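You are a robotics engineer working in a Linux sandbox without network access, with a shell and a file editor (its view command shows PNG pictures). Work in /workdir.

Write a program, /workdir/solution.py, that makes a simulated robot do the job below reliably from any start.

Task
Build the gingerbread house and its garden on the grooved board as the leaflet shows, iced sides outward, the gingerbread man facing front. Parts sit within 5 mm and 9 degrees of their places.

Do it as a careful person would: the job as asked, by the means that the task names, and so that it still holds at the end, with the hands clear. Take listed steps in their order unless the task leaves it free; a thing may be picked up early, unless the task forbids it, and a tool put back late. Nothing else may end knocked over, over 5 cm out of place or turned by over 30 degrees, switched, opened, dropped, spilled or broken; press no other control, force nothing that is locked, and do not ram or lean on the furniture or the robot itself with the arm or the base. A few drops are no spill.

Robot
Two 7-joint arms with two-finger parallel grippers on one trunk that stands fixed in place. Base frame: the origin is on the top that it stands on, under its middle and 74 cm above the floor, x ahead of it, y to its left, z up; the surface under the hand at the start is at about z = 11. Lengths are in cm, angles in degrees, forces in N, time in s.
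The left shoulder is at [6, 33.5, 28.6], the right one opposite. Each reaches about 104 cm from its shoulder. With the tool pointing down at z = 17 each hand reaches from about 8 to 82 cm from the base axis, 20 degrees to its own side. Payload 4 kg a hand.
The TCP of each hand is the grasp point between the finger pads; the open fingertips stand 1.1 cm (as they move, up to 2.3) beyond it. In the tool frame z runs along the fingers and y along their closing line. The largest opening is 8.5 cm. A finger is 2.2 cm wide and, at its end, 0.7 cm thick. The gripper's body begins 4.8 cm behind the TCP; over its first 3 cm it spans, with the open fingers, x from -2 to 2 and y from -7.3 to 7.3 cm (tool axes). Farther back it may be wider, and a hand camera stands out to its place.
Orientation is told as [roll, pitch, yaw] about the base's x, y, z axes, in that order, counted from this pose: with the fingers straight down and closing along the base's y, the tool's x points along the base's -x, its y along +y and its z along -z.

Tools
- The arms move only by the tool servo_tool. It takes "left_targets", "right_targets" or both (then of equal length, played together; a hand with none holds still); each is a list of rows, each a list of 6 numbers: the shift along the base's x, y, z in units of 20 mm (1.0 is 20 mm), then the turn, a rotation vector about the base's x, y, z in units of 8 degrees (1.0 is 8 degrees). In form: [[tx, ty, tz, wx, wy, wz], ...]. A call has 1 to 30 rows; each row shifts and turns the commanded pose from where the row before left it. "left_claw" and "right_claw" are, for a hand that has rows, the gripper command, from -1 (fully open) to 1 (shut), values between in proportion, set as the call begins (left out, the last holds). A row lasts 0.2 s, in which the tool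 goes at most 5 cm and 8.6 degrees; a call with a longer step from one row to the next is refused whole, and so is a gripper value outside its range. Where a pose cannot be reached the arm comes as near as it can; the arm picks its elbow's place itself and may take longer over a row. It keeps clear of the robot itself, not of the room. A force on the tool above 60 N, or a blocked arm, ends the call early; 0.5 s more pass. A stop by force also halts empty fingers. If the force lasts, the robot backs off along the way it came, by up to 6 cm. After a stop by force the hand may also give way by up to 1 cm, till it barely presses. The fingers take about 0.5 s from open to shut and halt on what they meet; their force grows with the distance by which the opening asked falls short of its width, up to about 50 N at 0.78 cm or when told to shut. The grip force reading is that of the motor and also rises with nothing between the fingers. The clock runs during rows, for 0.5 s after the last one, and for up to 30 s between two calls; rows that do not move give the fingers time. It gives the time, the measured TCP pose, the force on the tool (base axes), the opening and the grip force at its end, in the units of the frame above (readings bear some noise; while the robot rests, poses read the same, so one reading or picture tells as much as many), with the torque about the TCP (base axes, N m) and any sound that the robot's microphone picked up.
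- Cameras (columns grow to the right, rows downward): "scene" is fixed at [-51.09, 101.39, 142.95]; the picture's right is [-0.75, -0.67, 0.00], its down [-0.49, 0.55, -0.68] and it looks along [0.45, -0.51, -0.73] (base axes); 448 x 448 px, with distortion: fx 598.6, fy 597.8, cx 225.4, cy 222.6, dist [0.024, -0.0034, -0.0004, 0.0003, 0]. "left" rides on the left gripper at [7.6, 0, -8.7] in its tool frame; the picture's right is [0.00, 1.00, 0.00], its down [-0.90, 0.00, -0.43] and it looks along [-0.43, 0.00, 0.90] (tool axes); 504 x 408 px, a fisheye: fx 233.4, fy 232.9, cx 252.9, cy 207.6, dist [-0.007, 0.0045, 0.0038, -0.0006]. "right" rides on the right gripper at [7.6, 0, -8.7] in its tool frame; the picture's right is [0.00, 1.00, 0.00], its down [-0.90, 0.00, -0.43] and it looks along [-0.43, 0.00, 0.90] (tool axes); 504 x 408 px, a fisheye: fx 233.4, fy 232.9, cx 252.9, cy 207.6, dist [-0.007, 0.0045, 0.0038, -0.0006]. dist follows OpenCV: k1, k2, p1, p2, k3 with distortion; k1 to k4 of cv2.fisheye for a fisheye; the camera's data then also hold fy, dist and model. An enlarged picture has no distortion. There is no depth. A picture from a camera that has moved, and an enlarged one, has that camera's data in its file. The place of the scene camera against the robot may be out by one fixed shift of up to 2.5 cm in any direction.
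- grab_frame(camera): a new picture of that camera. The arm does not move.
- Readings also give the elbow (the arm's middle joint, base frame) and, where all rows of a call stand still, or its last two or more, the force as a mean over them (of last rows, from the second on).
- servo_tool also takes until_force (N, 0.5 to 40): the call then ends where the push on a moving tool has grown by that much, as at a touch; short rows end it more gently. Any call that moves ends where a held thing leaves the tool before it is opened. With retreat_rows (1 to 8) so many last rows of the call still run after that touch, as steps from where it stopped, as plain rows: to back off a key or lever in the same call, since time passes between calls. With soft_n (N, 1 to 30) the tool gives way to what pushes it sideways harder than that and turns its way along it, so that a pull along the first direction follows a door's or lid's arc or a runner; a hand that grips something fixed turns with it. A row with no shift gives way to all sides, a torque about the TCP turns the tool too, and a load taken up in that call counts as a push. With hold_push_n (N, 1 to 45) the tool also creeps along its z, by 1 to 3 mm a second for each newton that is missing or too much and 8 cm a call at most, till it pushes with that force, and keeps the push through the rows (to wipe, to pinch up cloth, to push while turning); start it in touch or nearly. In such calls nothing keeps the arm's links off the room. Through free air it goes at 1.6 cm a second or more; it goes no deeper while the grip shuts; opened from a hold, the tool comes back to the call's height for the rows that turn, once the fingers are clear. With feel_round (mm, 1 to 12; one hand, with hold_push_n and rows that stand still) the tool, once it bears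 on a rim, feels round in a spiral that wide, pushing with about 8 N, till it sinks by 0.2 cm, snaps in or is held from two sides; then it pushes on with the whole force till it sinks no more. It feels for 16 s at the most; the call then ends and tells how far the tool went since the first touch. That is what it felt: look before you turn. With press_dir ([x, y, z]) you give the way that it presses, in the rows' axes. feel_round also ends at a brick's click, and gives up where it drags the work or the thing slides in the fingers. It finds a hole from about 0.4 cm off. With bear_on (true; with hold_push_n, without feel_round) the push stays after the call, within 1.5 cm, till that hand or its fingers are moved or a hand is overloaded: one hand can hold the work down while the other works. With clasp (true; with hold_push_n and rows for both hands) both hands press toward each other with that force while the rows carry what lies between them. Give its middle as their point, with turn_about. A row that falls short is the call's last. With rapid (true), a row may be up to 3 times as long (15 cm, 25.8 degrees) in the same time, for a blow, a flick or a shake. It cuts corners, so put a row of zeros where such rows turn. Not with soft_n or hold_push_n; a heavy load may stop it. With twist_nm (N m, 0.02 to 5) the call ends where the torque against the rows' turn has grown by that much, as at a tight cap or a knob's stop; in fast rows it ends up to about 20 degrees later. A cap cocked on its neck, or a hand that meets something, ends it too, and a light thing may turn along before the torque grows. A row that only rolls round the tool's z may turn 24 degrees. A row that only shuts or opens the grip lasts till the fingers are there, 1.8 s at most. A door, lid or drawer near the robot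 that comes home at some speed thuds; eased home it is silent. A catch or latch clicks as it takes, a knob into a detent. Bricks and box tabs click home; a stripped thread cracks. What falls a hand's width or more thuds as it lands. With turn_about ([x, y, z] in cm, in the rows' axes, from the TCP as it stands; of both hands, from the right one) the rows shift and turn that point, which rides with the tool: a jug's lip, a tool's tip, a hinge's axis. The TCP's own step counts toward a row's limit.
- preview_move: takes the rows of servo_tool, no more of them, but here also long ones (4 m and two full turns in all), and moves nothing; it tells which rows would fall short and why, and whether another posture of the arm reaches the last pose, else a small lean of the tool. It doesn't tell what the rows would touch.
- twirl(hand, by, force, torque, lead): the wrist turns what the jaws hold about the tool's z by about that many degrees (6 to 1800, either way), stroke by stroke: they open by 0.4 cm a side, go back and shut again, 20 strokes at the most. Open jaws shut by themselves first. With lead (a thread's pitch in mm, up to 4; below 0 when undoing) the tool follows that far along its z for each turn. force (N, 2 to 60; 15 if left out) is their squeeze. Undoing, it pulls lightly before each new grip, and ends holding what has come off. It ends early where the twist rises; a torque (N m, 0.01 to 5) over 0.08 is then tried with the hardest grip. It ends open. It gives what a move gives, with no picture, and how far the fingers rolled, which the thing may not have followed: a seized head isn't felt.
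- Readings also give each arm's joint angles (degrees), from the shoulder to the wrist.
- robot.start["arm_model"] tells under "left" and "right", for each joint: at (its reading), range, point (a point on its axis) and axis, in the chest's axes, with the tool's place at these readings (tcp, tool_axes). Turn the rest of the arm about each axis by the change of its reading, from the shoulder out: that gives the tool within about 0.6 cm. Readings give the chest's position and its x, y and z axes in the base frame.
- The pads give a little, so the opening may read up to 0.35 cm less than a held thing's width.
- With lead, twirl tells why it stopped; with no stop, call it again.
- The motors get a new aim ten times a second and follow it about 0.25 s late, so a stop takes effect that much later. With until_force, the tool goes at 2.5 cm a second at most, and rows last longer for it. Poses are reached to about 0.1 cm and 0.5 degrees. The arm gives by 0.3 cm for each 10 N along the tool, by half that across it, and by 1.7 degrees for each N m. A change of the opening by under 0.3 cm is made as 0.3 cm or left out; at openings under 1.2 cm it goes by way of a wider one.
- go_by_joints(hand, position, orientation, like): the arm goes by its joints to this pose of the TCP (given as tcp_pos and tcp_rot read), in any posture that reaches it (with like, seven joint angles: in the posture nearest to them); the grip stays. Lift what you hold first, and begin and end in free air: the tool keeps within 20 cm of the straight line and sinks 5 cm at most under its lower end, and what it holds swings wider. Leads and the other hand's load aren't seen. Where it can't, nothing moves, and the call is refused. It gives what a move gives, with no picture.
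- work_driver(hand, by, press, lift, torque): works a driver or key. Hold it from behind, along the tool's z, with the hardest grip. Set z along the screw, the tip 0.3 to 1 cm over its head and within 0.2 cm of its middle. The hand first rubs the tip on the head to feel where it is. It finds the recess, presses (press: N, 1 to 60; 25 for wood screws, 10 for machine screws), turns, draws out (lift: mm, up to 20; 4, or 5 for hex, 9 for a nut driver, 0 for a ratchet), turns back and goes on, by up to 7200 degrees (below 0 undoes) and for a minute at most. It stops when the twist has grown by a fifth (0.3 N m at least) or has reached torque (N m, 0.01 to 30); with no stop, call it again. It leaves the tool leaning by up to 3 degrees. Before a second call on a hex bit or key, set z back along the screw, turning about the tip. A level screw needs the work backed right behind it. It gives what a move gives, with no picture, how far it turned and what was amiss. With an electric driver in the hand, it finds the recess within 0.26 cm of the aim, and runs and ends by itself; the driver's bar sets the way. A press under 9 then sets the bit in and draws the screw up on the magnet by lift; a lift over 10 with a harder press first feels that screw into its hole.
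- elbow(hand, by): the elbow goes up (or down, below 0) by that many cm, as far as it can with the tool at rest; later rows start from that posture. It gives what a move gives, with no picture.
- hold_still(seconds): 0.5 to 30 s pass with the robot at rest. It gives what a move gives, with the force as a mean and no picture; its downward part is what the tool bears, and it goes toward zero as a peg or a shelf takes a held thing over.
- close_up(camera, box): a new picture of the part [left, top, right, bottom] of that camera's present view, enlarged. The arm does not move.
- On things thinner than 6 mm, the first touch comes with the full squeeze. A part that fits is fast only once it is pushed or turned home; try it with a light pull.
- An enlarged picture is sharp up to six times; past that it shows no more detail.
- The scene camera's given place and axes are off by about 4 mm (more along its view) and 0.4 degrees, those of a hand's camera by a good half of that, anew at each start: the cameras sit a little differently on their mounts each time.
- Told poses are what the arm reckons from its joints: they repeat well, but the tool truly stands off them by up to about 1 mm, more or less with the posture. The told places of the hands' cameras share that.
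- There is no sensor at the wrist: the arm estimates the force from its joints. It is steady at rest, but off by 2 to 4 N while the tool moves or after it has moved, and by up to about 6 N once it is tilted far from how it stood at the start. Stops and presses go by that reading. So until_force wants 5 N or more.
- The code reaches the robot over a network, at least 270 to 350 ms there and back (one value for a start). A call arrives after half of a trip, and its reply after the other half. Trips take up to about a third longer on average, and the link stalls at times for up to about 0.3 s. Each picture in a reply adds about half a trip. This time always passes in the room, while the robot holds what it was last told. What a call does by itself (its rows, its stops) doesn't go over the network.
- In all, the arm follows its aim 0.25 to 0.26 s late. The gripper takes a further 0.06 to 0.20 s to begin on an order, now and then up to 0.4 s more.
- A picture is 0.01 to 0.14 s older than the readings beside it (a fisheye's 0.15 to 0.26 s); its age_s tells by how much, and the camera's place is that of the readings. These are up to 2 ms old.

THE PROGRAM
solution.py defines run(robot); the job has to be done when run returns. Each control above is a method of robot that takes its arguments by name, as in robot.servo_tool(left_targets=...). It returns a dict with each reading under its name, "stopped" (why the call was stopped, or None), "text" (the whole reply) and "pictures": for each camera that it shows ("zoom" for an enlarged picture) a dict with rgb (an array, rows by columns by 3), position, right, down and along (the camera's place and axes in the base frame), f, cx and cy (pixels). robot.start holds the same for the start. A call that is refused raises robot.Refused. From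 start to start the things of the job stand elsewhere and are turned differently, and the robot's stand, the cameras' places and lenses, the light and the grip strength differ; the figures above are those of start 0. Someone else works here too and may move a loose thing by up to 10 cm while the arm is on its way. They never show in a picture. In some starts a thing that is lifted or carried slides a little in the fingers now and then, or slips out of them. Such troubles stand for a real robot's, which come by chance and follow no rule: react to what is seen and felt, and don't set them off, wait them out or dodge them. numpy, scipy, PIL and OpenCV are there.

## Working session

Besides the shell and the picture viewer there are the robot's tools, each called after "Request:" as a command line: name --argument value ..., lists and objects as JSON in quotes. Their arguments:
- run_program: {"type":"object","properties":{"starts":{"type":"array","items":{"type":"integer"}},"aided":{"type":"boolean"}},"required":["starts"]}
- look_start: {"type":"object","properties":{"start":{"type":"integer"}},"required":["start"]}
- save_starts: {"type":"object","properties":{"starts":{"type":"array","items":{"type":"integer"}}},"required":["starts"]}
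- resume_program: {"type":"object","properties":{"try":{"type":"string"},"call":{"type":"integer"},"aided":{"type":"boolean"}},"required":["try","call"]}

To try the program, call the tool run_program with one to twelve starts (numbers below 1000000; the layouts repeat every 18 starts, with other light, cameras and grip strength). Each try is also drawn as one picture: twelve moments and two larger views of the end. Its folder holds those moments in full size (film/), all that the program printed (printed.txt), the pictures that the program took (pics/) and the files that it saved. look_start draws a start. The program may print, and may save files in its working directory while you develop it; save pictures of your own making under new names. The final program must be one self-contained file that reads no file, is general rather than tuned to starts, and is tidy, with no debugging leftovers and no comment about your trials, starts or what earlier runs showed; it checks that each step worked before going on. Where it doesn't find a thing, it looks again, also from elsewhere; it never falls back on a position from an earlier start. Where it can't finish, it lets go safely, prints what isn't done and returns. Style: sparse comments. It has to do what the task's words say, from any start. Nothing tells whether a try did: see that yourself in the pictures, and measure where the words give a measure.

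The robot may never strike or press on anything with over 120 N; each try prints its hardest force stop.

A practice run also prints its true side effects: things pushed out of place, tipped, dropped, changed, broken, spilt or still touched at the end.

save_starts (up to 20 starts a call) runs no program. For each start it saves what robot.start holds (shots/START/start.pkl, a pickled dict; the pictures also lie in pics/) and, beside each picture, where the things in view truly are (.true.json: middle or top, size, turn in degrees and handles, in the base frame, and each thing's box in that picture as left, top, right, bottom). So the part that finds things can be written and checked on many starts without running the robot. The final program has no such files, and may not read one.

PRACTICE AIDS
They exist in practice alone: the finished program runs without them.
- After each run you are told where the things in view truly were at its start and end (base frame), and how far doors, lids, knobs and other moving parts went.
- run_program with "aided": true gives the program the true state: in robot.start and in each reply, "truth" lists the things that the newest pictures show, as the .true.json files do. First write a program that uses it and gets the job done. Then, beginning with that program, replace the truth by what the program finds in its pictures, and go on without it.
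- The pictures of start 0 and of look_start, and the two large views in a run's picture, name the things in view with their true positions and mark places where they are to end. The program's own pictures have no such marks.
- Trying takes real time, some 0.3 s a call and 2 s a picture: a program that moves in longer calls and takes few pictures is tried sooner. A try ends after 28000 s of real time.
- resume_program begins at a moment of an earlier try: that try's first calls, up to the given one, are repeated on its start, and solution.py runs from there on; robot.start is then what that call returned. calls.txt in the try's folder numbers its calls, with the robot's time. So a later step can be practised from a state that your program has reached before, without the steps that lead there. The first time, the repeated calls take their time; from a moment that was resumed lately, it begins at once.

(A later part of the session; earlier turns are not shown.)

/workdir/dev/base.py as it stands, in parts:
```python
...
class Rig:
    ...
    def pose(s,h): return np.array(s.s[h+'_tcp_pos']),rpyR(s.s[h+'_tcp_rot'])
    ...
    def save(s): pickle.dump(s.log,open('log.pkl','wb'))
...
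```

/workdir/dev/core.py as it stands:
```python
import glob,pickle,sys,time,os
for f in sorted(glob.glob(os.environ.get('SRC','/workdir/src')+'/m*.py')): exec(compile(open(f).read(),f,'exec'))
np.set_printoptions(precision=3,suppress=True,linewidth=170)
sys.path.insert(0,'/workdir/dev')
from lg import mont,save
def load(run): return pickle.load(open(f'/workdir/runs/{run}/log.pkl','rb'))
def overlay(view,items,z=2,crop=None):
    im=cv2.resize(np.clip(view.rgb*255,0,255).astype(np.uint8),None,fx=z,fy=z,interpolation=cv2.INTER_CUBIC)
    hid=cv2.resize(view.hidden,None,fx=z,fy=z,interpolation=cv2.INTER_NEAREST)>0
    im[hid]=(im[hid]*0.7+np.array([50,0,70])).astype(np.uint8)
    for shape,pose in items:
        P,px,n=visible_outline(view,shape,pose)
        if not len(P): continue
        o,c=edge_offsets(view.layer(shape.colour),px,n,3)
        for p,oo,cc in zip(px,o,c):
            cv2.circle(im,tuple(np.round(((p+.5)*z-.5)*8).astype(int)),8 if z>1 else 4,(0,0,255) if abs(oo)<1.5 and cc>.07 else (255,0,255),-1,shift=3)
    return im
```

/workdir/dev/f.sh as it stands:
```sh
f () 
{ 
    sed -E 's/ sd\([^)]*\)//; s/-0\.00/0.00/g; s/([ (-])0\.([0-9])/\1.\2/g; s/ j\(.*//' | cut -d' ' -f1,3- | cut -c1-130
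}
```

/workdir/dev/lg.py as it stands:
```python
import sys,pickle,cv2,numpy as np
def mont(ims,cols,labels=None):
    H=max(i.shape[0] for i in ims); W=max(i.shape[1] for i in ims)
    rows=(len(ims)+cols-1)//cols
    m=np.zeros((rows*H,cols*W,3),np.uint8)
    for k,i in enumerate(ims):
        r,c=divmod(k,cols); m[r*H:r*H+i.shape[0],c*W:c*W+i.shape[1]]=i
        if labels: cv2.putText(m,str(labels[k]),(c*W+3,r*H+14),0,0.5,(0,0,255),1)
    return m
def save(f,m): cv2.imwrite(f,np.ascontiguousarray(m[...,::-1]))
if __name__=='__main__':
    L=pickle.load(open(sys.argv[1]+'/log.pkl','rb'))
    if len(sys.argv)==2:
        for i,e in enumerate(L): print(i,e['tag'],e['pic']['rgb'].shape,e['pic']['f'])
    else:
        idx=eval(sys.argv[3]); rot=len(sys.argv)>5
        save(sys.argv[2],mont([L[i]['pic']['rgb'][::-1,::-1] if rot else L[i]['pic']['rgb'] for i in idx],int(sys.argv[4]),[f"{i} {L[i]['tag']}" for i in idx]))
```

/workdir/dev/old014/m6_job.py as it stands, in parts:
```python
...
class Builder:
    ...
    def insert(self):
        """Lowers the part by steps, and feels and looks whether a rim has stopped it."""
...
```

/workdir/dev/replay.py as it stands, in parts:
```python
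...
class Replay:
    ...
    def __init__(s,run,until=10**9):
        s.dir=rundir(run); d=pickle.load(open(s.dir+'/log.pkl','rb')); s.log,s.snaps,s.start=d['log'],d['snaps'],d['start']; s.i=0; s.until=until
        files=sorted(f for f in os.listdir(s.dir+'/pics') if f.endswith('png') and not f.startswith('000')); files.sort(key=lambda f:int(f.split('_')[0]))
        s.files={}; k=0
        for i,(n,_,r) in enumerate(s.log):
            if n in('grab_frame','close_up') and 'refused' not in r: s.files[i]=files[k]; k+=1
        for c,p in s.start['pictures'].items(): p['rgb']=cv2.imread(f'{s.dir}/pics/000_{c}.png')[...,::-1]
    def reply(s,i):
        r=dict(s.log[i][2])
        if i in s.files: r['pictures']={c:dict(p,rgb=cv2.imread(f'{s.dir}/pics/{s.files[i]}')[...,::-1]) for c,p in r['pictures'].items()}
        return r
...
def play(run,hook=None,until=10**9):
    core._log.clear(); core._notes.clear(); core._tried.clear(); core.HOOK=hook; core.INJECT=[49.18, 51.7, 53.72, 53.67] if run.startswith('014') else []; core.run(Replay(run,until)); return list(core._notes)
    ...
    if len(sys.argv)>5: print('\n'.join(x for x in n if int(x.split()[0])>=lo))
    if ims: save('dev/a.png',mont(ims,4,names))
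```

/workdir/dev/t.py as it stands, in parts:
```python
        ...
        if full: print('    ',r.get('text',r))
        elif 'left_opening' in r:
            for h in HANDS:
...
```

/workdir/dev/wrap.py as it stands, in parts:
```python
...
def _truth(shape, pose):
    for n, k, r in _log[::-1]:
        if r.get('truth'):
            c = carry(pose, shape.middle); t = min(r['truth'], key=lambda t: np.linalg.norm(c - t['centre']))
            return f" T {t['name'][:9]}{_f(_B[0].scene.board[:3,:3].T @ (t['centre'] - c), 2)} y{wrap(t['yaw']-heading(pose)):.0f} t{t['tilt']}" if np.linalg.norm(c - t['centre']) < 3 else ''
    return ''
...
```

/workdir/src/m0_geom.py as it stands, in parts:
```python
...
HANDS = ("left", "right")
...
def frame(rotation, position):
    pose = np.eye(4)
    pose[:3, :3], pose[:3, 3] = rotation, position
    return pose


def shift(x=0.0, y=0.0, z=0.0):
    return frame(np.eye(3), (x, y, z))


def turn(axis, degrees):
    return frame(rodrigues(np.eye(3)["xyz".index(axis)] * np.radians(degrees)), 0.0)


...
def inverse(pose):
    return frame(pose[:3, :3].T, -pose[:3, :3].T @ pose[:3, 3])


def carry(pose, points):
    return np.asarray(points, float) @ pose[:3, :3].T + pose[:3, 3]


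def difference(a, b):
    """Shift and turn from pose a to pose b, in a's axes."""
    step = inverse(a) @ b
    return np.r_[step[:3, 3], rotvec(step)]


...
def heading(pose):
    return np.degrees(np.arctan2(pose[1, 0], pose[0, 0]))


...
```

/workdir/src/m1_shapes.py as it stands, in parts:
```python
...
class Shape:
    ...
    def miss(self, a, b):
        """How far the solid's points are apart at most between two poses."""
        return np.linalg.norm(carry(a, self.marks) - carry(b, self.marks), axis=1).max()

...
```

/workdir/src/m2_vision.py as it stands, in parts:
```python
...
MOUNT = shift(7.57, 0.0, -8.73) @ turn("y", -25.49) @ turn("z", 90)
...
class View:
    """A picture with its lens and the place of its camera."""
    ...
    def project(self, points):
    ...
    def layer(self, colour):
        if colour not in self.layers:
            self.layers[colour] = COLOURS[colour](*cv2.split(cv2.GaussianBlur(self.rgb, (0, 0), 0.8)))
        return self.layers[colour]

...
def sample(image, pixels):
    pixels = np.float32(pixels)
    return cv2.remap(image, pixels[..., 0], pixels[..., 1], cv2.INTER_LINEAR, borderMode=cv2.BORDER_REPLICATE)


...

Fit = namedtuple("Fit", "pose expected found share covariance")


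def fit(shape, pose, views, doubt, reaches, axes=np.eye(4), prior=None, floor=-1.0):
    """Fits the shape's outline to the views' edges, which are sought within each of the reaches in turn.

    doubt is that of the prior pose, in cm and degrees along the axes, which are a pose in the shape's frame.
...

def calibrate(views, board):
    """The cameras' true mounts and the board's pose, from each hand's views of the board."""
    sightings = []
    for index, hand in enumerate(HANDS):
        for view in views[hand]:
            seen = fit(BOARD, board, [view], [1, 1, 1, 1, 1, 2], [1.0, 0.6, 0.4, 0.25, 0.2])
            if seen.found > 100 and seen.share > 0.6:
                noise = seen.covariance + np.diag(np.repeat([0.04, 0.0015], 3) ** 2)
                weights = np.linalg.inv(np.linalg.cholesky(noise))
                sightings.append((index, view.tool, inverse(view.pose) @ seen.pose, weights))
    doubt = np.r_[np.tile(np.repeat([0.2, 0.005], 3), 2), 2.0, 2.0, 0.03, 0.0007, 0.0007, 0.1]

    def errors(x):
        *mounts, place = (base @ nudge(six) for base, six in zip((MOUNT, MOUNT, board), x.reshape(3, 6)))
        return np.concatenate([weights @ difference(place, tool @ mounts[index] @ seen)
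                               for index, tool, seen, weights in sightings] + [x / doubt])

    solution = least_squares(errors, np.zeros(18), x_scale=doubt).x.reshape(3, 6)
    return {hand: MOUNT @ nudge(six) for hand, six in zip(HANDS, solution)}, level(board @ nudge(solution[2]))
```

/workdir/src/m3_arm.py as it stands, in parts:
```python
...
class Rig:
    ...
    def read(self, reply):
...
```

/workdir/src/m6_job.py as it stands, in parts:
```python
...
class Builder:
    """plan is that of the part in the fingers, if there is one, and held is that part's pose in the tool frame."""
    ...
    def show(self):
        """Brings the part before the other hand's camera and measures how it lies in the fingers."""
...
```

```bash
cd /workdir; ls runs/021_start40 runs/021_start40/film; cat > dev/s8.py <<'EOF'
from core import *
d=load(sys.argv[1]); name=sys.argv[2]; last=None
notes={int(l.split()[0]):l.strip() for l in open(glob.glob(f'runs/{sys.argv[1]}*')[0]+'/notes.txt') if ' plan ' in l}
for i,(n,k,r) in enumerate(d['log'],1):
    if i in notes: print('    ',notes[i][:40])
    for t in r.get('truth') or []:
        if t['name'].startswith(name):
            s=(t['centre'],t['yaw'],t['tilt'])
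            if s!=last: print(i,t['name'],s)
            last=s
EOF
python3 dev/s8.py 021_start40 plain; python3 - <<'EOF'
import sys; sys.path.insert(0,'dev')
from core import *
d=load('021_start40')
for n,k,r in d['log'][::-1]:
    if r.get('truth'):
        for t in r['truth']: print(t)
        break
EOF
```

```text
runs/021_start40:
calls.txt
film
film.png
log.pkl
notes.txt
pics
printed.txt
solution.py

runs/021_start40/film:
00_0s.png
01_34s.png
02_71s.png
03_95s.png
04_134s.png
05_169s.png
06_249s.png
07_309s.png
08_431s.png
09_539s.png
10_707s.png
11_757s.png
1 plain gable ([43.5, -16.5, 6.7], -90.0, 0)
     11 34s plan == plain gable right g(0.0 -
18 plain gable ([43.5, -16.5, 9.2], -90.0, 0)
19 plain gable ([27.0, 13.3, 22.5], 0.0, 1)
23 plain gable ([43.7, 13.3, 8.8], 90.0, 1)
24 plain gable ([43.7, 13.3, 8.9], 90.0, 1)
26 plain gable ([43.8, 13.6, 8.7], 90.0, 3)
27 plain gable ([43.8, 13.6, 8.1], 90.0, 3)
28 plain gable ([43.8, 14.1, 8.0], 90.0, 5)
29 plain gable ([43.8, 13.7, 7.6], 90.0, 1)
30 plain gable ([43.8, 13.7, 7.3], 90.0, 1)
31 plain gable ([43.8, 13.6, 7.1], 90.0, 1)
35 plain gable ([43.8, 13.5, 6.9], 90.0, 0)
36 plain gable ([43.7, 13.5, 6.9], 90.0, 0)
     39 83s plan == wall right g(0.0 -0.0 7.4
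53 plain gable ([44.1, 13.5, 6.9], 90.0, 3)
55 plain gable ([44.1, 13.5, 6.9], 90.0, 4)
56 plain gable ([44.2, 13.5, 6.9], 90.0, 4)
57 plain gable ([44.2, 13.5, 6.9], 90.0, 5)
58 plain gable ([44.2, 13.5, 6.9], 90.0, 4)
     66 121s plan == wall left g(-1.3 0.0 8.0
87 plain gable ([44.1, 13.5, 6.9], 90.0, 4)
88 plain gable ([44.2, 13.5, 6.9], 90.0, 4)
90 plain gable ([44.1, 13.5, 6.9], 90.0, 4)
     94 159s plan == doorway gable left g(0.0
113 plain gable ([44.2, 13.5, 6.9], 90.0, 4)
     124 209s plan == door left g(0.4 -0.0 5.
     149 249s plan == roof left g(-0.0 -0.0 3
     168 284s plan == roof right g(-0.0 -0.4 
     187 316s plan == chimney right g(0.0 -0.
     205 344s plan == lower tree right g(-0.0
     229 380s plan == lower tree left g(0.3 -
     254 421s plan == upper tree right g(-0.0
     279 464s plan == upper tree left g(-0.1 
     304 502s plan == man right g(-0.0 -0.0 7
     331 552s plan == fence right g(-0.3 0.0 
     358 604s plan == fence left g(-0.5 0.0 4
     387 658s plan == post right g(0.0 0.0 6.
     412 696s plan == post left g(0.4 0.6 6.4
{'name': 'grooved board', 'centre': [33.6, 13.5, 0.9], 'size': [29.0, 25.0, 1.8], 'yaw': -90.0, 'tilt': 0, 'foot_top_z': [0.0, 1.8]}
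{'name': 'doorway gable', 'centre': [32.4, 13.4, 6.9], 'size': [15.6, 0.7, 12.5], 'yaw': -90.0, 'tilt': 0, 'foot_top_z': [0.6, 13.1]}
{'name': 'plain gable', 'centre': [44.2, 13.5, 6.9], 'size': [15.6, 0.7, 12.5], 'yaw': 90.0, 'tilt': 4, 'foot_top_z': [0.6, 13.1]}
{'name': 'biscuit door', 'centre': [30.2, 15.6, 3.3], 'size': [2.8, 0.7, 5.3], 'yaw': -179.0, 'tilt': 0, 'foot_top_z': [0.6, 5.9]}
{'name': 'gingerbread man', 'centre': [27.6, 9.2, 4.1], 'size': [4.6, 0.7, 7.0], 'yaw': -90.0, 'tilt': 0, 'foot_top_z': [0.6, 7.6]}
{'name': 'window wall', 'centre': [38.1, 18.6, 4.3], 'size': [10.5, 0.7, 7.4], 'yaw': -180.0, 'tilt': 0, 'foot_top_z': [0.6, 8.0]}
{'name': 'lower tree half', 'centre': [28.7, 24.0, 4.5], 'size': [6.2, 0.7, 7.8], 'yaw': -90.0, 'tilt': 0, 'foot_top_z': [0.6, 8.4]}
{'name': 'upper tree half', 'centre': [28.7, 24.0, 5.8], 'size': [6.2, 0.7, 8.0], 'yaw': -179.0, 'tilt': 0, 'foot_top_z': [1.8, 9.8]}
{'name': 'biscuit fence', 'centre': [22.8, 21.9, 2.7], 'size': [7.2, 0.7, 4.2], 'yaw': 90.0, 'tilt': 0, 'foot_top_z': [0.6, 4.8]}
{'name': 'candy post', 'centre': [22.8, 16.1, 3.8], 'size': [1.7, 1.7, 6.3], 'yaw': 177.0, 'tilt': 0, 'foot_top_z': [0.6, 6.9]}
{'name': 'window wall', 'centre': [38.2, 8.4, 4.3], 'size': [10.5, 0.7, 7.4], 'yaw': 0.0, 'tilt': 0, 'foot_top_z': [0.6, 8.0]}
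{'name': 'lower tree half', 'centre': [28.9, 2.8, 4.5], 'size': [6.2, 0.7, 7.8], 'yaw': -90.0, 'tilt': 0, 'foot_top_z': [0.6, 8.4]}
{'name': 'upper tree half', 'centre': [28.9, 2.9, 5.8], 'size': [6.2, 0.7, 8.0], 'yaw': -180.0, 'tilt': 0, 'foot_top_z': [1.8, 9.8]}
{'name': 'biscuit fence', 'centre': [22.9, 4.9, 2.7], 'size': [7.2, 0.7, 4.2], 'yaw': -90.0, 'tilt': 0, 'foot_top_z': [0.6, 4.8]}
{'name': 'candy post', 'centre': [22.8, 10.7, 3.8], 'size': [1.7, 1.7, 6.3], 'yaw': -26.0, 'tilt': 0, 'foot_top_z': [0.6, 6.9]}
{'name': 'roof panel', 'centre': [38.1, 17.8, 11.2], 'size': [8.7, 15.0, 2.6], 'yaw': -90.0, 'tilt': 40, 'foot_top_z': [7.4, 15.0]}
```

```bash
cd /workdir; cat > dev/s9.py <<'EOF'
# last known truth of each built part against its nominal place
from core import *
NOM={'plain gable':[(0,10.14,6.875)],'doorway gable':[(0,-1.14,6.875)],'window wall':[(s*5.15,4.5,4.31) for s in(-1,1)],'biscuit door':[(-2.2,-3.39,3.25)],
'gingerbread man':[(4.2,-6,4.1)],'lower tree half':[(s*10.6,-4.8,4.5) for s in(-1,1)],'upper tree half':[(s*10.6,-4.8,5.85) for s in(-1,1)],
'biscuit fence':[(s*8.5,-10.8,2.7) for s in(-1,1)],'candy post':[(s*2.7,-10.8,3.75) for s in(-1,1)],'roof panel':[(s*4.3,4.5,11.2) for s in(-1,1)],'chimney':[(0,7.5,14.85)]}
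allr={}
for run in sorted(os.listdir('runs')):
    if run[:3] not in sys.argv[1:]: continue
    d=load(run); board=None; last={}
    for n,k,r in d['log']:
        for t in r.get('truth') or []:
            if t['name']=='grooved board': board=shift(*t['centre'][:2])@turn('z',t['yaw'])
        for t in r.get('truth') or []:
            key=next((q for q in NOM if q in t['name']),None)
            if key and board is not None:
                B=shift(*board[:2,3])@turn('z',heading(d['snaps'][0]['board']))
                p=carry(inverse(B),t['centre'])
                for j,nom in enumerate(NOM[key]):
                    if np.linalg.norm(p-nom)<1.2: last[key,j]=(p-nom,t['tilt'])
    for k,v in last.items(): allr.setdefault(k,[]).append((run,*v))
for k,v in sorted(allr.items()):
    a=np.array([x[1] for x in v]); print(k,len(v),'mean',a.mean(0).round(2),'sd',a.std(0).round(2),'max',np.linalg.norm(a,axis=1).max().round(2),' '.join(f"{r[:3]}_{r[9:]}:{np.round(p,2)}t{t}" for r,p,t in v if np.linalg.norm(p)>0.27))
EOF
python3 dev/s9.py 020; echo; python3 dev/s9.py 021
```

```text
('biscuit door', 0) 12 mean [ 0.01 -0.03  0.05] sd [0.06 0.02 0.  ] max 0.12 
('biscuit fence', 0) 12 mean [-0.01 -0.    0.05] sd [0.09 0.06 0.17] max 0.67 020_25:[ 0.26 -0.12  0.6 ]t11
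('biscuit fence', 1) 12 mean [ 0.01 -0.01 -0.  ] sd [0.03 0.05 0.  ] max 0.11 
('candy post', 0) 12 mean [-0.01  0.01  0.05] sd [0.04 0.03 0.  ] max 0.11 
('candy post', 1) 12 mean [-0.02 -0.01  0.05] sd [0.06 0.05 0.  ] max 0.13 
('doorway gable', 0) 12 mean [ 0.04 -0.05  0.07] sd [0.07 0.13 0.14] max 0.72 020_22:[ 0.18 -0.46  0.53]t8
('gingerbread man', 0) 12 mean [ 0.02 -0.02 -0.  ] sd [0.03 0.03 0.  ] max 0.09 
('lower tree half', 0) 12 mean [ 0.01 -0.01 -0.  ] sd [0.04 0.03 0.  ] max 0.09 
('lower tree half', 1) 12 mean [ 0.01  0.01 -0.  ] sd [0.04 0.03 0.  ] max 0.11 
('plain gable', 0) 12 mean [0.02 0.04 0.02] sd [0.06 0.03 0.  ] max 0.14 
('roof panel', 0) 11 mean [ 0.04 -0.03  0.06] sd [0.08 0.12 0.2 ] max 0.76 020_22:[0.26 0.15 0.7 ]t40
('roof panel', 1) 3 mean [ 0.02 -0.05 -0.  ] sd [0.02 0.06 0.  ] max 0.14 
('upper tree half', 0) 12 mean [ 0.01 -0.01 -0.05] sd [0.04 0.03 0.  ] max 0.12 
('upper tree half', 1) 12 mean [-0.   -0.01 -0.05] sd [0.03 0.05 0.  ] max 0.12 
('window wall', 0) 12 mean [ 0.01  0.02 -0.01] sd [0.05 0.06 0.  ] max 0.13 
('window wall', 1) 12 mean [ 0.    0.06 -0.01] sd [0.05 0.05 0.  ] max 0.13 

('biscuit door', 0) 12 mean [ 0.   -0.02  0.05] sd [0.06 0.03 0.  ] max 0.13 
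('biscuit fence', 0) 10 mean [-0.03  0.02 -0.  ] sd [0.05 0.04 0.  ] max 0.14 
('biscuit fence', 1) 11 mean [ 0.01  0.01 -0.  ] sd [0.04 0.03 0.  ] max 0.13 
('candy post', 0) 11 mean [0.   0.01 0.05] sd [0.05 0.02 0.  ] max 0.12 
('candy post', 1) 11 mean [-0.01  0.01  0.05] sd [0.04 0.04 0.  ] max 0.12 
('doorway gable', 0) 12 mean [ 0.03 -0.03  0.02] sd [0.03 0.05 0.  ] max 0.11 
('gingerbread man', 0) 11 mean [ 0.01 -0.02 -0.  ] sd [0.03 0.04 0.  ] max 0.08 
('lower tree half', 0) 11 mean [-0.01  0.01 -0.  ] sd [0.04 0.03 0.  ] max 0.1 
('lower tree half', 1) 11 mean [ 0.02 -0.01 -0.  ] sd [0.03 0.04 0.  ] max 0.1 
('plain gable', 0) 12 mean [0.04 0.05 0.02] sd [0.05 0.13 0.  ] max 0.47 021_40:[0.08 0.46 0.03]t4
('roof panel', 0) 11 mean [ 0.03 -0.03 -0.  ] sd [0.03 0.08 0.  ] max 0.21 
('roof panel', 1) 2 mean [ 0.05 -0.04 -0.  ] sd [0.04 0.04 0.  ] max 0.12 
('upper tree half', 0) 11 mean [-0.03 -0.02 -0.05] sd [0.06 0.04 0.  ] max 0.14 
('upper tree half', 1) 11 mean [ 0.   -0.01 -0.05] sd [0.04 0.03 0.  ] max 0.11 
('window wall', 0) 12 mean [ 0.01  0.06 -0.01] sd [0.04 0.05 0.  ] max 0.13 
('window wall', 1) 12 mean [ 0.02  0.09 -0.01] sd [0.05 0.04 0.  ] max 0.17 
```

```bash
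cd /workdir; for r in runs/021_*; do echo "$r $(grep -c MISS $r/notes.txt) $(awk '/ plan /{k=$5" "$6} /MISS/{printf "%s[miss] ",k} / trouble /{printf "%s[%s %s %s %s %s] ",k,$4,$5,$6,$7,$8} / off /{printf "OFF:%s ",$4}' $r/notes.txt | cut -c1-420)"; done; for s in 19 28 29 30 33 35 36 42 43 44 50; do python3 dev/s8.py 021_start$s plain | grep -v plan | awk '$1>39' | awk -v s=$s '{t=$NF+0; if(t>m)m=t} END{print s, "max tilt", m}'; done
```

```text
runs/021_start19 2 plain gable[there is no clear way] roof right[it has been moved ] roof right[it has been moved ] fence left[miss] fence left[it does not go in] fence left[the hand fell short ] fence left[the hand fell short ] post right[miss] 
runs/021_start28 1 plain gable[it does not go in] fence left[miss] fence left[it does not go in] 
runs/021_start29 2 lower tree[miss] upper tree[miss] 
runs/021_start30 3 wall left[miss] doorway gable[miss] doorway gable[it does not go in] man left[miss] 
runs/021_start33 1 door left[miss] roof left[it has shifted in the] 
runs/021_start35 0 
runs/021_start36 0 fence left[it does not go in] 
runs/021_start40 0 
runs/021_start42 0 fence left[it is not seen in] fence left[it is not seen in] fence left[it is not seen in] fence left[it is not seen in] fence left[it is not seen in] fence left[there is nothing between the] fence left[it is not seen in] fence left[it is not seen in] fence left[there is nothing between the] fence left[there is nothing between the] fence left[there is nothing between the] fence left[there is nothing between the] fence
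runs/021_start43 1 door right[miss] chimney right[there is nothing between the] 
runs/021_start44 1 fence right[miss] fence right[it does not go in] 
runs/021_start50 1 wall right[it has shifted in the] lower tree[miss] 
19 max tilt 2
28 max tilt 5
29 max tilt 2
30 max tilt 2
33 max tilt 1
35 max tilt 2
36 max tilt 1
42 max tilt 2
43 max tilt 2
44 max tilt 1
50 max tilt 2
```

```bash
cd /workdir; source dev/f.sh; grep -v register runs/021_start19/notes.txt | f | awk '/plain gable/{p=1} /plan == wall/{p=0} p' | head -30;  grep -v register runs/021_start19/notes.txt | f | awk '/fence left/{p=1} /plan == post/{p=0} p' | grep -v steer
```

```text
11 plan == plain gable right g(-.1 .0 11.7) z(.14 .00 -.99) at (44 -6) to (.0 10.1)
13 again (-.08 -.09 .00)(.0 .0 -.2) T plain gab(.08 .03 .03) y0 t0
15 sighted 154/156
15 near (-.02 .05 .00)(-.1 -.0 -.0) T plain gab(.10 -.02 .03) y0 t0
17 grip .67 2.5N F(2.0 -.7 -.6) 
22 inspect 166/200 (.06 .00 -.11)(-.1 .4 .0) T plain gab(-.02 -.08 -.05) y0 t9 g0.67/2.6
25 hover 209/227 (-.11 .01 -.01)(-.1 -.3 .1) T plain gab(-.09 -.15 .02) y-1 t0 g0.67/3.0 L210
26 steer (.05 -.01 -.03)(-.2 -.0 .0) F(2.4 -1.5 -1.3) 
27 steer (.03 -.03 -.01)(-.2 -.0 .0) F(1.2 -2.2 -.4) 
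27 felt (.0, .0) .9
28 steer (-.04 -.04 .03)(-.2 .1 .0) F(1.4 -2.9 -1.5) 
28 felt (.0, .0) -.2
29 steer (.00 .00 .02)(.3 .3 .1) F(2.1 -2.7 -2.2) 
29 felt (.0, .0) -.9
30 steer (-.03 .01 -.02)(.3 .4 .1) F(1.5 -1.8 -.8) 
30 felt (.0, .0) .5
31 steer (.02 -.08 -.04)(-.2 .1 .0) F(1.7 -1.9 -.9) 
31 felt (.0, .0) .4
33 probe 159/176 (-.17 .01 -.08)(-.0 1.1 .1) T plain gab(-.08 -.16 .12) y-1 t1 g0.67/3.8 RISE -.09 dF .4
34 steer (.04 -.10 -.01)(-.1 .1 .1) F(1.7 -2.2 -.8) 
36 trouble there is no clear way
364 plan == fence left g(-2.1 .0 4.1) z(.71 .00 -.71) at (29 52) to (-8.5 -10.8)
366 again (.14 -.02 .00)(.0 .0 -.2) T biscuit f(-.30 -.12 .00) y0 t0
368 sighted 30/40
368 near (.01 -.08 .00)(.0 .0 -.0) T biscuit f(-.32 -.04 .00) y0 t0
370 grip .67 3.7N F(-1.6 1.2 1.7) 
375 inspect 72/92 (-.45 -.07 .09)(-.0 .2 -.1) T biscuit f(.06 -.22 -.08) y1 t45 g0.67/3.8
378 hover 49/64 (-.06 .06 .12)(-.0 -.0 .0) T biscuit f(.17 -.14 .04) y1 t0 g0.67/3.5 L54
380 felt (.0, .0) 1.2
381 felt (.0, .0) 1.7
382 felt (.0, .0) 1.4
383 felt (.0, .0) 2.0
384 felt (.0, .0) 3.3 MISS
386 trouble it does not go in
390 inspect 73/135 (-1.73 .01 -.43)(.0 27.0 -.0) T biscuit f(.04 -.92 .37) y-1 t49 g0.67/3.7
393 hover 37/79 (-.02 .04 .07)(-.0 .1 .0) T biscuit f(-.08 -.16 .74) y-1 t23 g0.67/3.8 L39
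395 felt (.0, .0) 1.3
396 felt (.0, .0) -.1
398 trouble the hand fell short
402 inspect 73/136 (-1.62 -.01 -.37)(-.0 26.0 -.0) T biscuit f(.04 -.75 .40) y1 t51 g0.67/4.0
405 hover 30/79 (.00 .02 .07)(.0 .1 .0) T biscuit f(-.12 -.08 .84) y1 t20 g0.67/3.7 L45
407 felt (.0, .13) 1.7
408 felt (.0, .13) 1.6
410 trouble the hand fell short
414 inspect 64/85 (-1.07 -.08 .27)(.0 12.6 -.1) T biscuit f(.08 -.13 -.06) y1 t58 g0.67/3.9
417 hover 29/48 (-.10 .03 .07)(-.0 -.0 .0) T biscuit f(.26 -.04 .07) y1 t0 g0.67/3.6 L45
419 felt (.0, -.13) -1.0
420 felt (.0, -.13) 1.7
421 felt (.0, -.13) -.2
422 felt (.0, -.13) 1.0
423 felt (.0, -.13) -1.1
425 probe 14/16 (-.26 .06 .01)(.0 1.2 .0) T biscuit f(.23 -.08 .26) y-1 t2 g0.73/3.6 RISE .01 dF -1.1
431 released fence 75/81 (.06 -.01 -.11)(-.2 -1.5 1.5) T biscuit f(-.02 -.12 .11) y-1 t0
```

```bash
cd /workdir; source dev/f.sh; grep -v register runs/021_start28/notes.txt | f | awk '/plain gable/{p=1} /plan == wall/{p=0} p' | grep -v steer;  grep -v register runs/021_start36/notes.txt | f | awk '/fence left/{p=1} /plan == post/{p=0} p' | grep -v steer | head -32
```

```text
11 plan == plain gable right g(.0 -.0 11.7) z(.00 .00 -1.00) at (39 -27) to (.0 10.1)
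13 again (-.03 -.05 .00)(.0 .0 -.3) T plain gab(-.03 .01 .03) y0 t0
15 sighted 170/184
15 near (.02 .09 .00)(.0 .0 .0) T plain gab(-.04 -.08 .03) y0 t0
17 grip .68 2.9N F(-.2 .7 1.1) 
22 inspect 213/269 (.00 .02 .00)(-.0 .0 .1) T plain gab(-.10 -.11 .02) y-0 t1 g0.68/2.9
25 hover 177/234 (-.12 .03 .01)(-.0 -.1 .1) T plain gab(.00 -.04 .04) y-1 t0 g0.68/3.5 L182
27 felt (.0, .0) 1.0
28 felt (.0, .0) 1.3
29 felt (.0, .0) .0
30 felt (.0, .0) 2.3
32 trouble it does not go in
36 inspect 199/260 (-.36 .01 -.02)(-.1 2.1 .1) T plain gab(-.04 -.04 .00) y-0 t2 g0.68/2.7
39 hover 189/212 (-.15 -.01 .04)(-.2 .1 .2) T plain gab(-.06 -.07 .08) y-1 t0 g0.68/3.1 L186
41 felt (.0, .0) 1.0
42 felt (.0, .0) .5
43 felt (.0, .0) -.4
44 felt (.0, .0) -.2
45 felt (.0, .0) 1.3
47 probe 122/157 (-.11 -.01 -.07)(-.0 .4 .1) T plain gab(-.04 -.08 .07) y-1 t0 g0.68/2.8 RISE -.07 dF 1.3
53 released plain g 211/241 (-.04 .07 -.10)(.7 -.1 .1) T plain gab(-.02 -.01 .13) y-0 t0
334 plan == fence left g(.4 -.0 4.4) z(-.37 .00 -.93) at (29 32) to (-8.5 -10.8)
337 again (-.17 -.15 .00)(.0 .0 -.1) T biscuit f(.08 .13 .00) y0 t0
339 sighted 46/46
339 near (.00 .03 .00)(-.0 -.0 .0) T biscuit f(.08 .10 .00) y0 t0
341 grip .68 4.2N F(.9 -1.8 -.7) 
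346 inspect 88/105 (-.04 -.03 .08)(.0 -.2 -.1) T biscuit f(-.05 .03 -.09) y-0 t22 g0.68/4.0
349 hover 31/32 (-.05 -.03 .00)(.0 -.0 -.0) T biscuit f(.05 -.01 .02) y-0 t0 g0.68/4.1 L31
351 felt (.0, .0) -.1
352 felt (.0, .0) 2.3
354 trouble it does not go in
358 inspect 88/107 (-.18 -.03 .04)(.0 2.7 -.0) T biscuit f(.04 -.03 -.04) y0 t19 g0.68/3.9
361 hover 28/34 (-.07 -.03 .00)(.0 -.0 -.0) T biscuit f(-.03 .03 .03) y0 t0 g0.68/3.5 L34
363 felt (.0, .0) .1
364 felt (.0, .0) 2.1
365 felt (.0, .0) -.3
366 felt (.0, .0) 1.4
367 felt (.0, .0) .2
369 probe 22/24 (-.12 -.01 -.09)(.0 .2 -.0) T biscuit f(.08 .00 .08) y-0 t0 g0.68/3.8 RISE -.09 dF .2
375 released fence 75/83 (.03 -.03 -.15)(-.2 -1.0 .7) T biscuit f(-.02 .10 .15) y-1 t0
375 plan == fence right g(1.1 .0 4.3) z(.37 .00 -.93) at (29 -31) to (8.5 -10.8)
377 again (-.10 -.05 .00)(.0 .0 -.0) T biscuit f(-.01 .04 .00) y-0 t0
379 sighted 40/46
379 near (.06 -.03 .00)(.0 .0 -.0) T biscuit f(-.07 .08 .00) y-0 t0
381 grip .72 3.6N F(1.5 .8 2.9) 
386 inspect 97/114 (.04 .00 -.15)(.0 -4.0 .0) T biscuit f(-.03 .02 -.06) y-0 t18 g0.68/4.1
389 hover 58/63 (.09 -.01 .00)(.0 .0 -.0) T biscuit f(-.04 -.01 .10) y0 t0 g0.68/4.1 L57
391 felt (.0, .0) .6
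392 felt (.0, .0) 1.1
393 felt (.0, .0) -.3
394 felt (.0, .0) .4
395 felt (.0, .0) -.3
397 probe 37/38 (.17 .01 -.13)(.0 -.5 -.0) T biscuit f(-.13 .01 .10) y-0 t1 g0.72/3.9 RISE -.13 dF -.3
```

```bash
cd /workdir; cat > dev/s10.py <<'EOF'
# all candidates of every inspect, with truth-free scores
from replay import *
import core
def one(run):
    out=[]; real=core.fit; fits=[]
    def spy(*a,**k):
        r=real(*a,**k); fits.append(r); return r
    core.fit=spy; core.Builder.show.__globals__['fit']=spy
    def hook(tag,*a):
        if tag=='inspect':
            cands=[f for f in fits[-6:] if f.expected and np.linalg.norm(f.pose[:3,3]-a[2].pose[:3,3])<8]
            best=max(cands,key=lambda f:f.found-0.5*(f.expected-f.found))
            if len(cands)>2 or best is not a[2] and a[0].part.shape.miss(best.pose,a[2].pose)>0.2:
                out.append(f"{run} {len(core._log)} {a[0].part.kind} "+' '.join(f"{'*'*(f is a[2])}{'+'*(f is best)}{f.found}/{f.expected}@{np.degrees(difference(a[3],f.pose)[4]):.0f}"+core._truth(a[0].part.shape,f.pose).split('(')[-1].split(')')[0].join('()') for f in cands))
        fits.clear()
    try: play(run,hook)
    except Exception as e: out.append(f'{run} {e!r}')
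    core.fit=real
    return out
for run in sorted(os.listdir('runs')):
    if any(run.startswith(p) for p in sys.argv[1:]): print('\n'.join(one(run)),flush=True)
EOF
time SRC=/workdir/dev/old021 python3 dev/s10.py 021_start19
```

```text
The house and its garden are built.
placed 17
021_start19 46 wall 129/205@-0(-0.09 -0.13 0.04) *+141/207@-0(-0.06 -0.13 0.03) 136/207@-0(-0.06 -0.13 0.03) 139/207@-0(-0.06 -0.13 0.03) 30/137@-17(0.01 0.90 -0.19) 21/189@24(0.01 -1.32 0.25)
021_start19 158 roof 129/293@-1(0.07 -0.05 0.27) *+165/295@2(0.27 -0.19 0.22) 137/293@3(0.11 -0.19 0.20) 114/298@1(0.00 -0.08 0.50) 30/256@-0(-0.00 1.63 -0.09) 46/312@1(-0.03 -0.71 0.37)
021_start19 203 chimney 51/81@-0() *+52/80@-0() 51/80@-0() 52/80@-0() 40/80@-0() 10/86@0()
021_start19 322 man 61/94@0(-0.04 -0.09 -0.11) *+63/94@0(-0.04 -0.09 -0.11) 62/94@0(-0.04 -0.09 -0.11) 15/83@-1(0.06 -0.87 -0.15) 6/70@0(-0.11 2.34 -0.22) 9/105@-0(0.04 -1.53 -0.64)
021_start19 390 fence +62/96@4(0.09 -0.22 -0.09) 57/92@4(0.12 -0.22 -0.07) 58/92@4(0.12 -0.22 -0.07) 57/92@4(0.12 -0.22 -0.07) 18/96@-6(-0.01 0.74 0.46) *73/135@27(0.04 -0.92 0.37)
021_start19 402 fence *73/136@26(0.04 -0.75 0.40) 72/136@26(0.04 -0.78 0.33) +68/90@6(0.08 -0.18 -0.08) 70/136@26(0.04 -0.78 0.31) 42/92@6(0.02 0.52 0.74) 12/86@18(0.03 -1.57 -0.12)
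real	0m47.018s
user	0m46.803s
sys	0m0.224s
```

```bash
cd /workdir; (SRC=/workdir/dev/old021 python3 dev/s10.py 021_start2 021_start3 021_start40 021_start44 021_start50 > dev/s10.out 2>&1 &) ; python3 - <<'EOF'
import re
def sub(path, a, b):
    s=open(path).read(); assert s.count(a)==1,(path,a,s.count(a)); open(path,'w').write(s.replace(a,b))
V='src/m2_vision.py'
sub(V,'''Fit = namedtuple("Fit", "pose expected found share covariance")
''','''Fit = namedtuple("Fit", "pose expected found share covariance")


def merit(seen):
    return seen.found - 0.5 * (seen.expected - seen.found)
''')
sub(V,'''def calibrate(views, board):
    """The cameras' true mounts and the board's pose, from each hand's views of the board."""
    sightings = []
''','''def seam(view):
    """Where the dark line between the shut fingers is, in the camera's frame."""
    across = np.linspace(-1.0, 1.0, 101)
    grid = np.stack(np.meshgrid(1.1, across, np.linspace(-0.4, 2.0, 25), indexing="ij"), -1)[0]
    profile = sample(view.layer("white"), view.project(carry(view.tool, grid))).mean(1)
    dip = np.minimum(profile[:-20], profile[20:]) - profile[10:-10]
    weight = np.maximum(dip - 0.5 * dip.max(), 1e-9)
    return carry(inverse(view.pose) @ view.tool, (1.1, np.average(across[10:-10], weights=weight), 0.8))


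def calibrate(views, board):
    """The cameras' true mounts and the board's pose, from each hand's views of the board and of its shut fingers."""
    seams = [np.median([seam(view) for view in views[hand]], axis=0) for hand in HANDS]
    sightings = []
''')
sub(V,'''        return np.concatenate([weights @ difference(place, tool @ mounts[index] @ seen)
                               for index, tool, seen, weights in sightings] + [x / doubt])
''','''        off_middle = [carry(mount, point)[1] / 0.01 for mount, point in zip(mounts, seams)]
        return np.concatenate([weights @ difference(place, tool @ mounts[index] @ seen)
                               for index, tool, seen, weights in sightings] + [off_middle, x / doubt])
''')
EOF
cat > dev/s7.py <<'EOF'
from replay import *
for run in sorted(os.listdir('runs')):
    if run[:3] not in sys.argv[1:]: continue
    R=Replay(run); mounts=R.snaps[0]['mounts']; out={h:[] for h in HANDS}
    for i,(n,k,r) in enumerate(R.log):
        if n=='grab_frame':
            h=k['camera']; prev=next(q for _,_,q in R.log[i::-1] if h+'_opening' in q)
            if prev[h+'_opening']<0.1 and len(out[h])<8: out[h].append(seam(View(R.reply(i)['pictures'][h])))
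    print(run,' | '.join(f"{h} nominal {carry(MOUNT,v)[:,1].mean():+.3f} cal {carry(mounts[h],v)[:,1].mean():+.3f} sd {carry(MOUNT,v)[:,1].std():.3f}" for h,v in out.items()))
EOF
python3 dev/s7.py 020 021
```

```text
020_start18 left nominal +0.048 cal +0.120 sd 0.012 | right nominal +0.176 cal -0.061 sd 0.018
020_start20 left nominal -0.002 cal +0.017 sd 0.018 | right nominal -0.083 cal -0.054 sd 0.018
020_start21 left nominal -0.050 cal +0.010 sd 0.013 | right nominal -0.246 cal -0.072 sd 0.015
020_start22 left nominal -0.277 cal +0.003 sd 0.013 | right nominal -0.071 cal +0.030 sd 0.017
020_start23 left nominal +0.015 cal +0.060 sd 0.015 | right nominal -0.050 cal -0.030 sd 0.011
020_start24 left nominal +0.086 cal +0.128 sd 0.012 | right nominal +0.046 cal -0.044 sd 0.014
020_start25 left nominal +0.028 cal +0.133 sd 0.017 | right nominal -0.069 cal +0.012 sd 0.014
020_start26 left nominal -0.285 cal -0.010 sd 0.016 | right nominal -0.209 cal -0.081 sd 0.011
020_start27 left nominal +0.076 cal +0.057 sd 0.013 | right nominal +0.139 cal -0.045 sd 0.011
020_start31 left nominal -0.198 cal +0.099 sd 0.023 | right nominal +0.118 cal +0.075 sd 0.012
020_start32 left nominal -0.146 cal +0.074 sd 0.010 | right nominal +0.291 cal -0.093 sd 0.016
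020_start34 left nominal -0.306 cal +0.126 sd 0.017 | right nominal -0.214 cal -0.098 sd 0.016
021_start19 left nominal +0.077 cal -0.022 sd 0.012 | right nominal +0.058 cal -0.068 sd 0.015
021_start28 left nominal +0.237 cal +0.142 sd 0.007 | right nominal +0.087 cal -0.063 sd 0.011
021_start29 left nominal +0.174 cal +0.075 sd 0.124 | right nominal -0.144 cal -0.064 sd 0.009
021_start30 left nominal -0.080 cal +0.115 sd 0.071 | right nominal +0.080 cal -0.062 sd 0.011
021_start33 left nominal +0.184 cal +0.047 sd 0.140 | right nominal +0.092 cal -0.021 sd 0.018
021_start35 left nominal -0.145 cal +0.123 sd 0.010 | right nominal +0.075 cal -0.037 sd 0.016
021_start36 left nominal +0.154 cal +0.094 sd 0.014 | right nominal -0.156 cal -0.039 sd 0.012
021_start40 left nominal -0.047 cal +0.026 sd 0.016 | right nominal +0.081 cal +0.003 sd 0.014
021_start42 left nominal +0.077 cal +0.115 sd 0.014 | right nominal -0.010 cal +0.001 sd 0.015
021_start43 left nominal +0.091 cal +0.104 sd 0.003 | right nominal +0.072 cal -0.115 sd 0.243
021_start44 left nominal -0.078 cal +0.043 sd 0.016 | right nominal -0.065 cal -0.078 sd 0.011
021_start50 left nominal +0.080 cal +0.107 sd 0.012 | right nominal +0.019 cal -0.004 sd 0.015
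```

```bash
cd /workdir; cat > dev/s11.py <<'EOF'
from replay import *
ims=[];names=[]
for run,hand in (('021_start29','left'),('021_start30','left'),('021_start33','left'),('021_start43','right')):
    R=Replay(run); out=[]
    for i,(n,k,r) in enumerate(R.log):
        if n=='grab_frame' and k['camera']==hand:
            prev=next(q for _,_,q in R.log[i::-1] if hand+'_opening' in q)
            if prev[hand+'_opening']<0.1 and len(out)<8: p=R.reply(i)['pictures'][hand]; out.append((carry(MOUNT,seam(View(p)))[1],p['rgb'],i))
    m=np.median([o[0] for o in out]); o=max(out,key=lambda o:abs(o[0]-m))
    ims.append(cv2.resize(o[1][205:285,213:293],None,fx=5,fy=5,interpolation=cv2.INTER_CUBIC)); names.append(f'{run[9:]} {o[2]} {o[0]:.2f} {m:.2f}')
save('dev/a.png',mont(ims,4,names))
EOF
python3 dev/s11.py
```

```text
(no output)
```

View /workdir/dev/a.png

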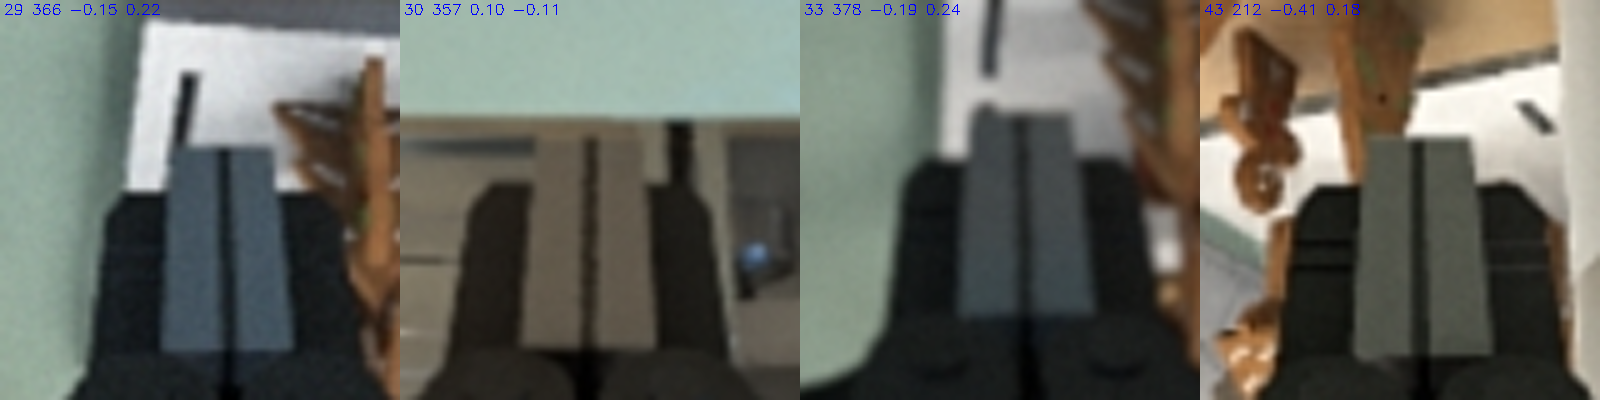

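```bash
cd /workdir; sed -i 's/np.linspace(-0.4, 2.0, 25)/np.linspace(-0.9, 0.9, 25)/; s/weights=weight), 0.8))/weights=weight), 0.0))/' src/m2_vision.py; python3 dev/s7.py 020 021 | awk '{print $1,$4,$6,$8,$12,$14,$16}' | column -c 200; cat dev/s10.out | grep -v '\*+' | cut -c1-330
```

```text
bash: column: command not found
```

```bash
cd /workdir; python3 dev/s7.py 020 021 | awk '{printf "%s %s %s | %s %s   ", substr($1,10),$6,$8,$14,$16; if(NR%3==0)print ""}'; wc -l dev/s10.out; cat dev/s10.out | grep -v '\*+' | cut -c1-330
```

```text
18 +0.123 0.013 | -0.061 0.019   20 +0.019 0.019 | -0.052 0.018   21 +0.011 0.013 | -0.072 0.014   
22 +0.002 0.015 | +0.030 0.019   23 +0.064 0.015 | -0.031 0.012   24 +0.132 0.012 | -0.043 0.014   
25 +0.136 0.015 | +0.011 0.015   26 -0.010 0.019 | -0.081 0.011   27 +0.057 0.013 | -0.044 0.011   
31 +0.091 0.011 | +0.076 0.013   32 +0.076 0.010 | -0.094 0.015   34 +0.128 0.017 | -0.099 0.015   
19 -0.021 0.012 | -0.068 0.015   28 +0.145 0.007 | -0.061 0.011   29 +0.132 0.015 | -0.066 0.011   
30 +0.091 0.013 | -0.062 0.010   33 +0.100 0.012 | -0.020 0.017   35 +0.127 0.010 | -0.034 0.015   
36 +0.097 0.014 | -0.037 0.011   40 +0.027 0.015 | +0.004 0.014   42 +0.117 0.014 | +0.001 0.016   
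43 +0.107 0.000 | +0.005 0.014   44 +0.046 0.016 | -0.080 0.013   50 +0.111 0.012 | -0.004 0.014   
5 dev/s10.out
The house and its garden are built.
placed 17
```

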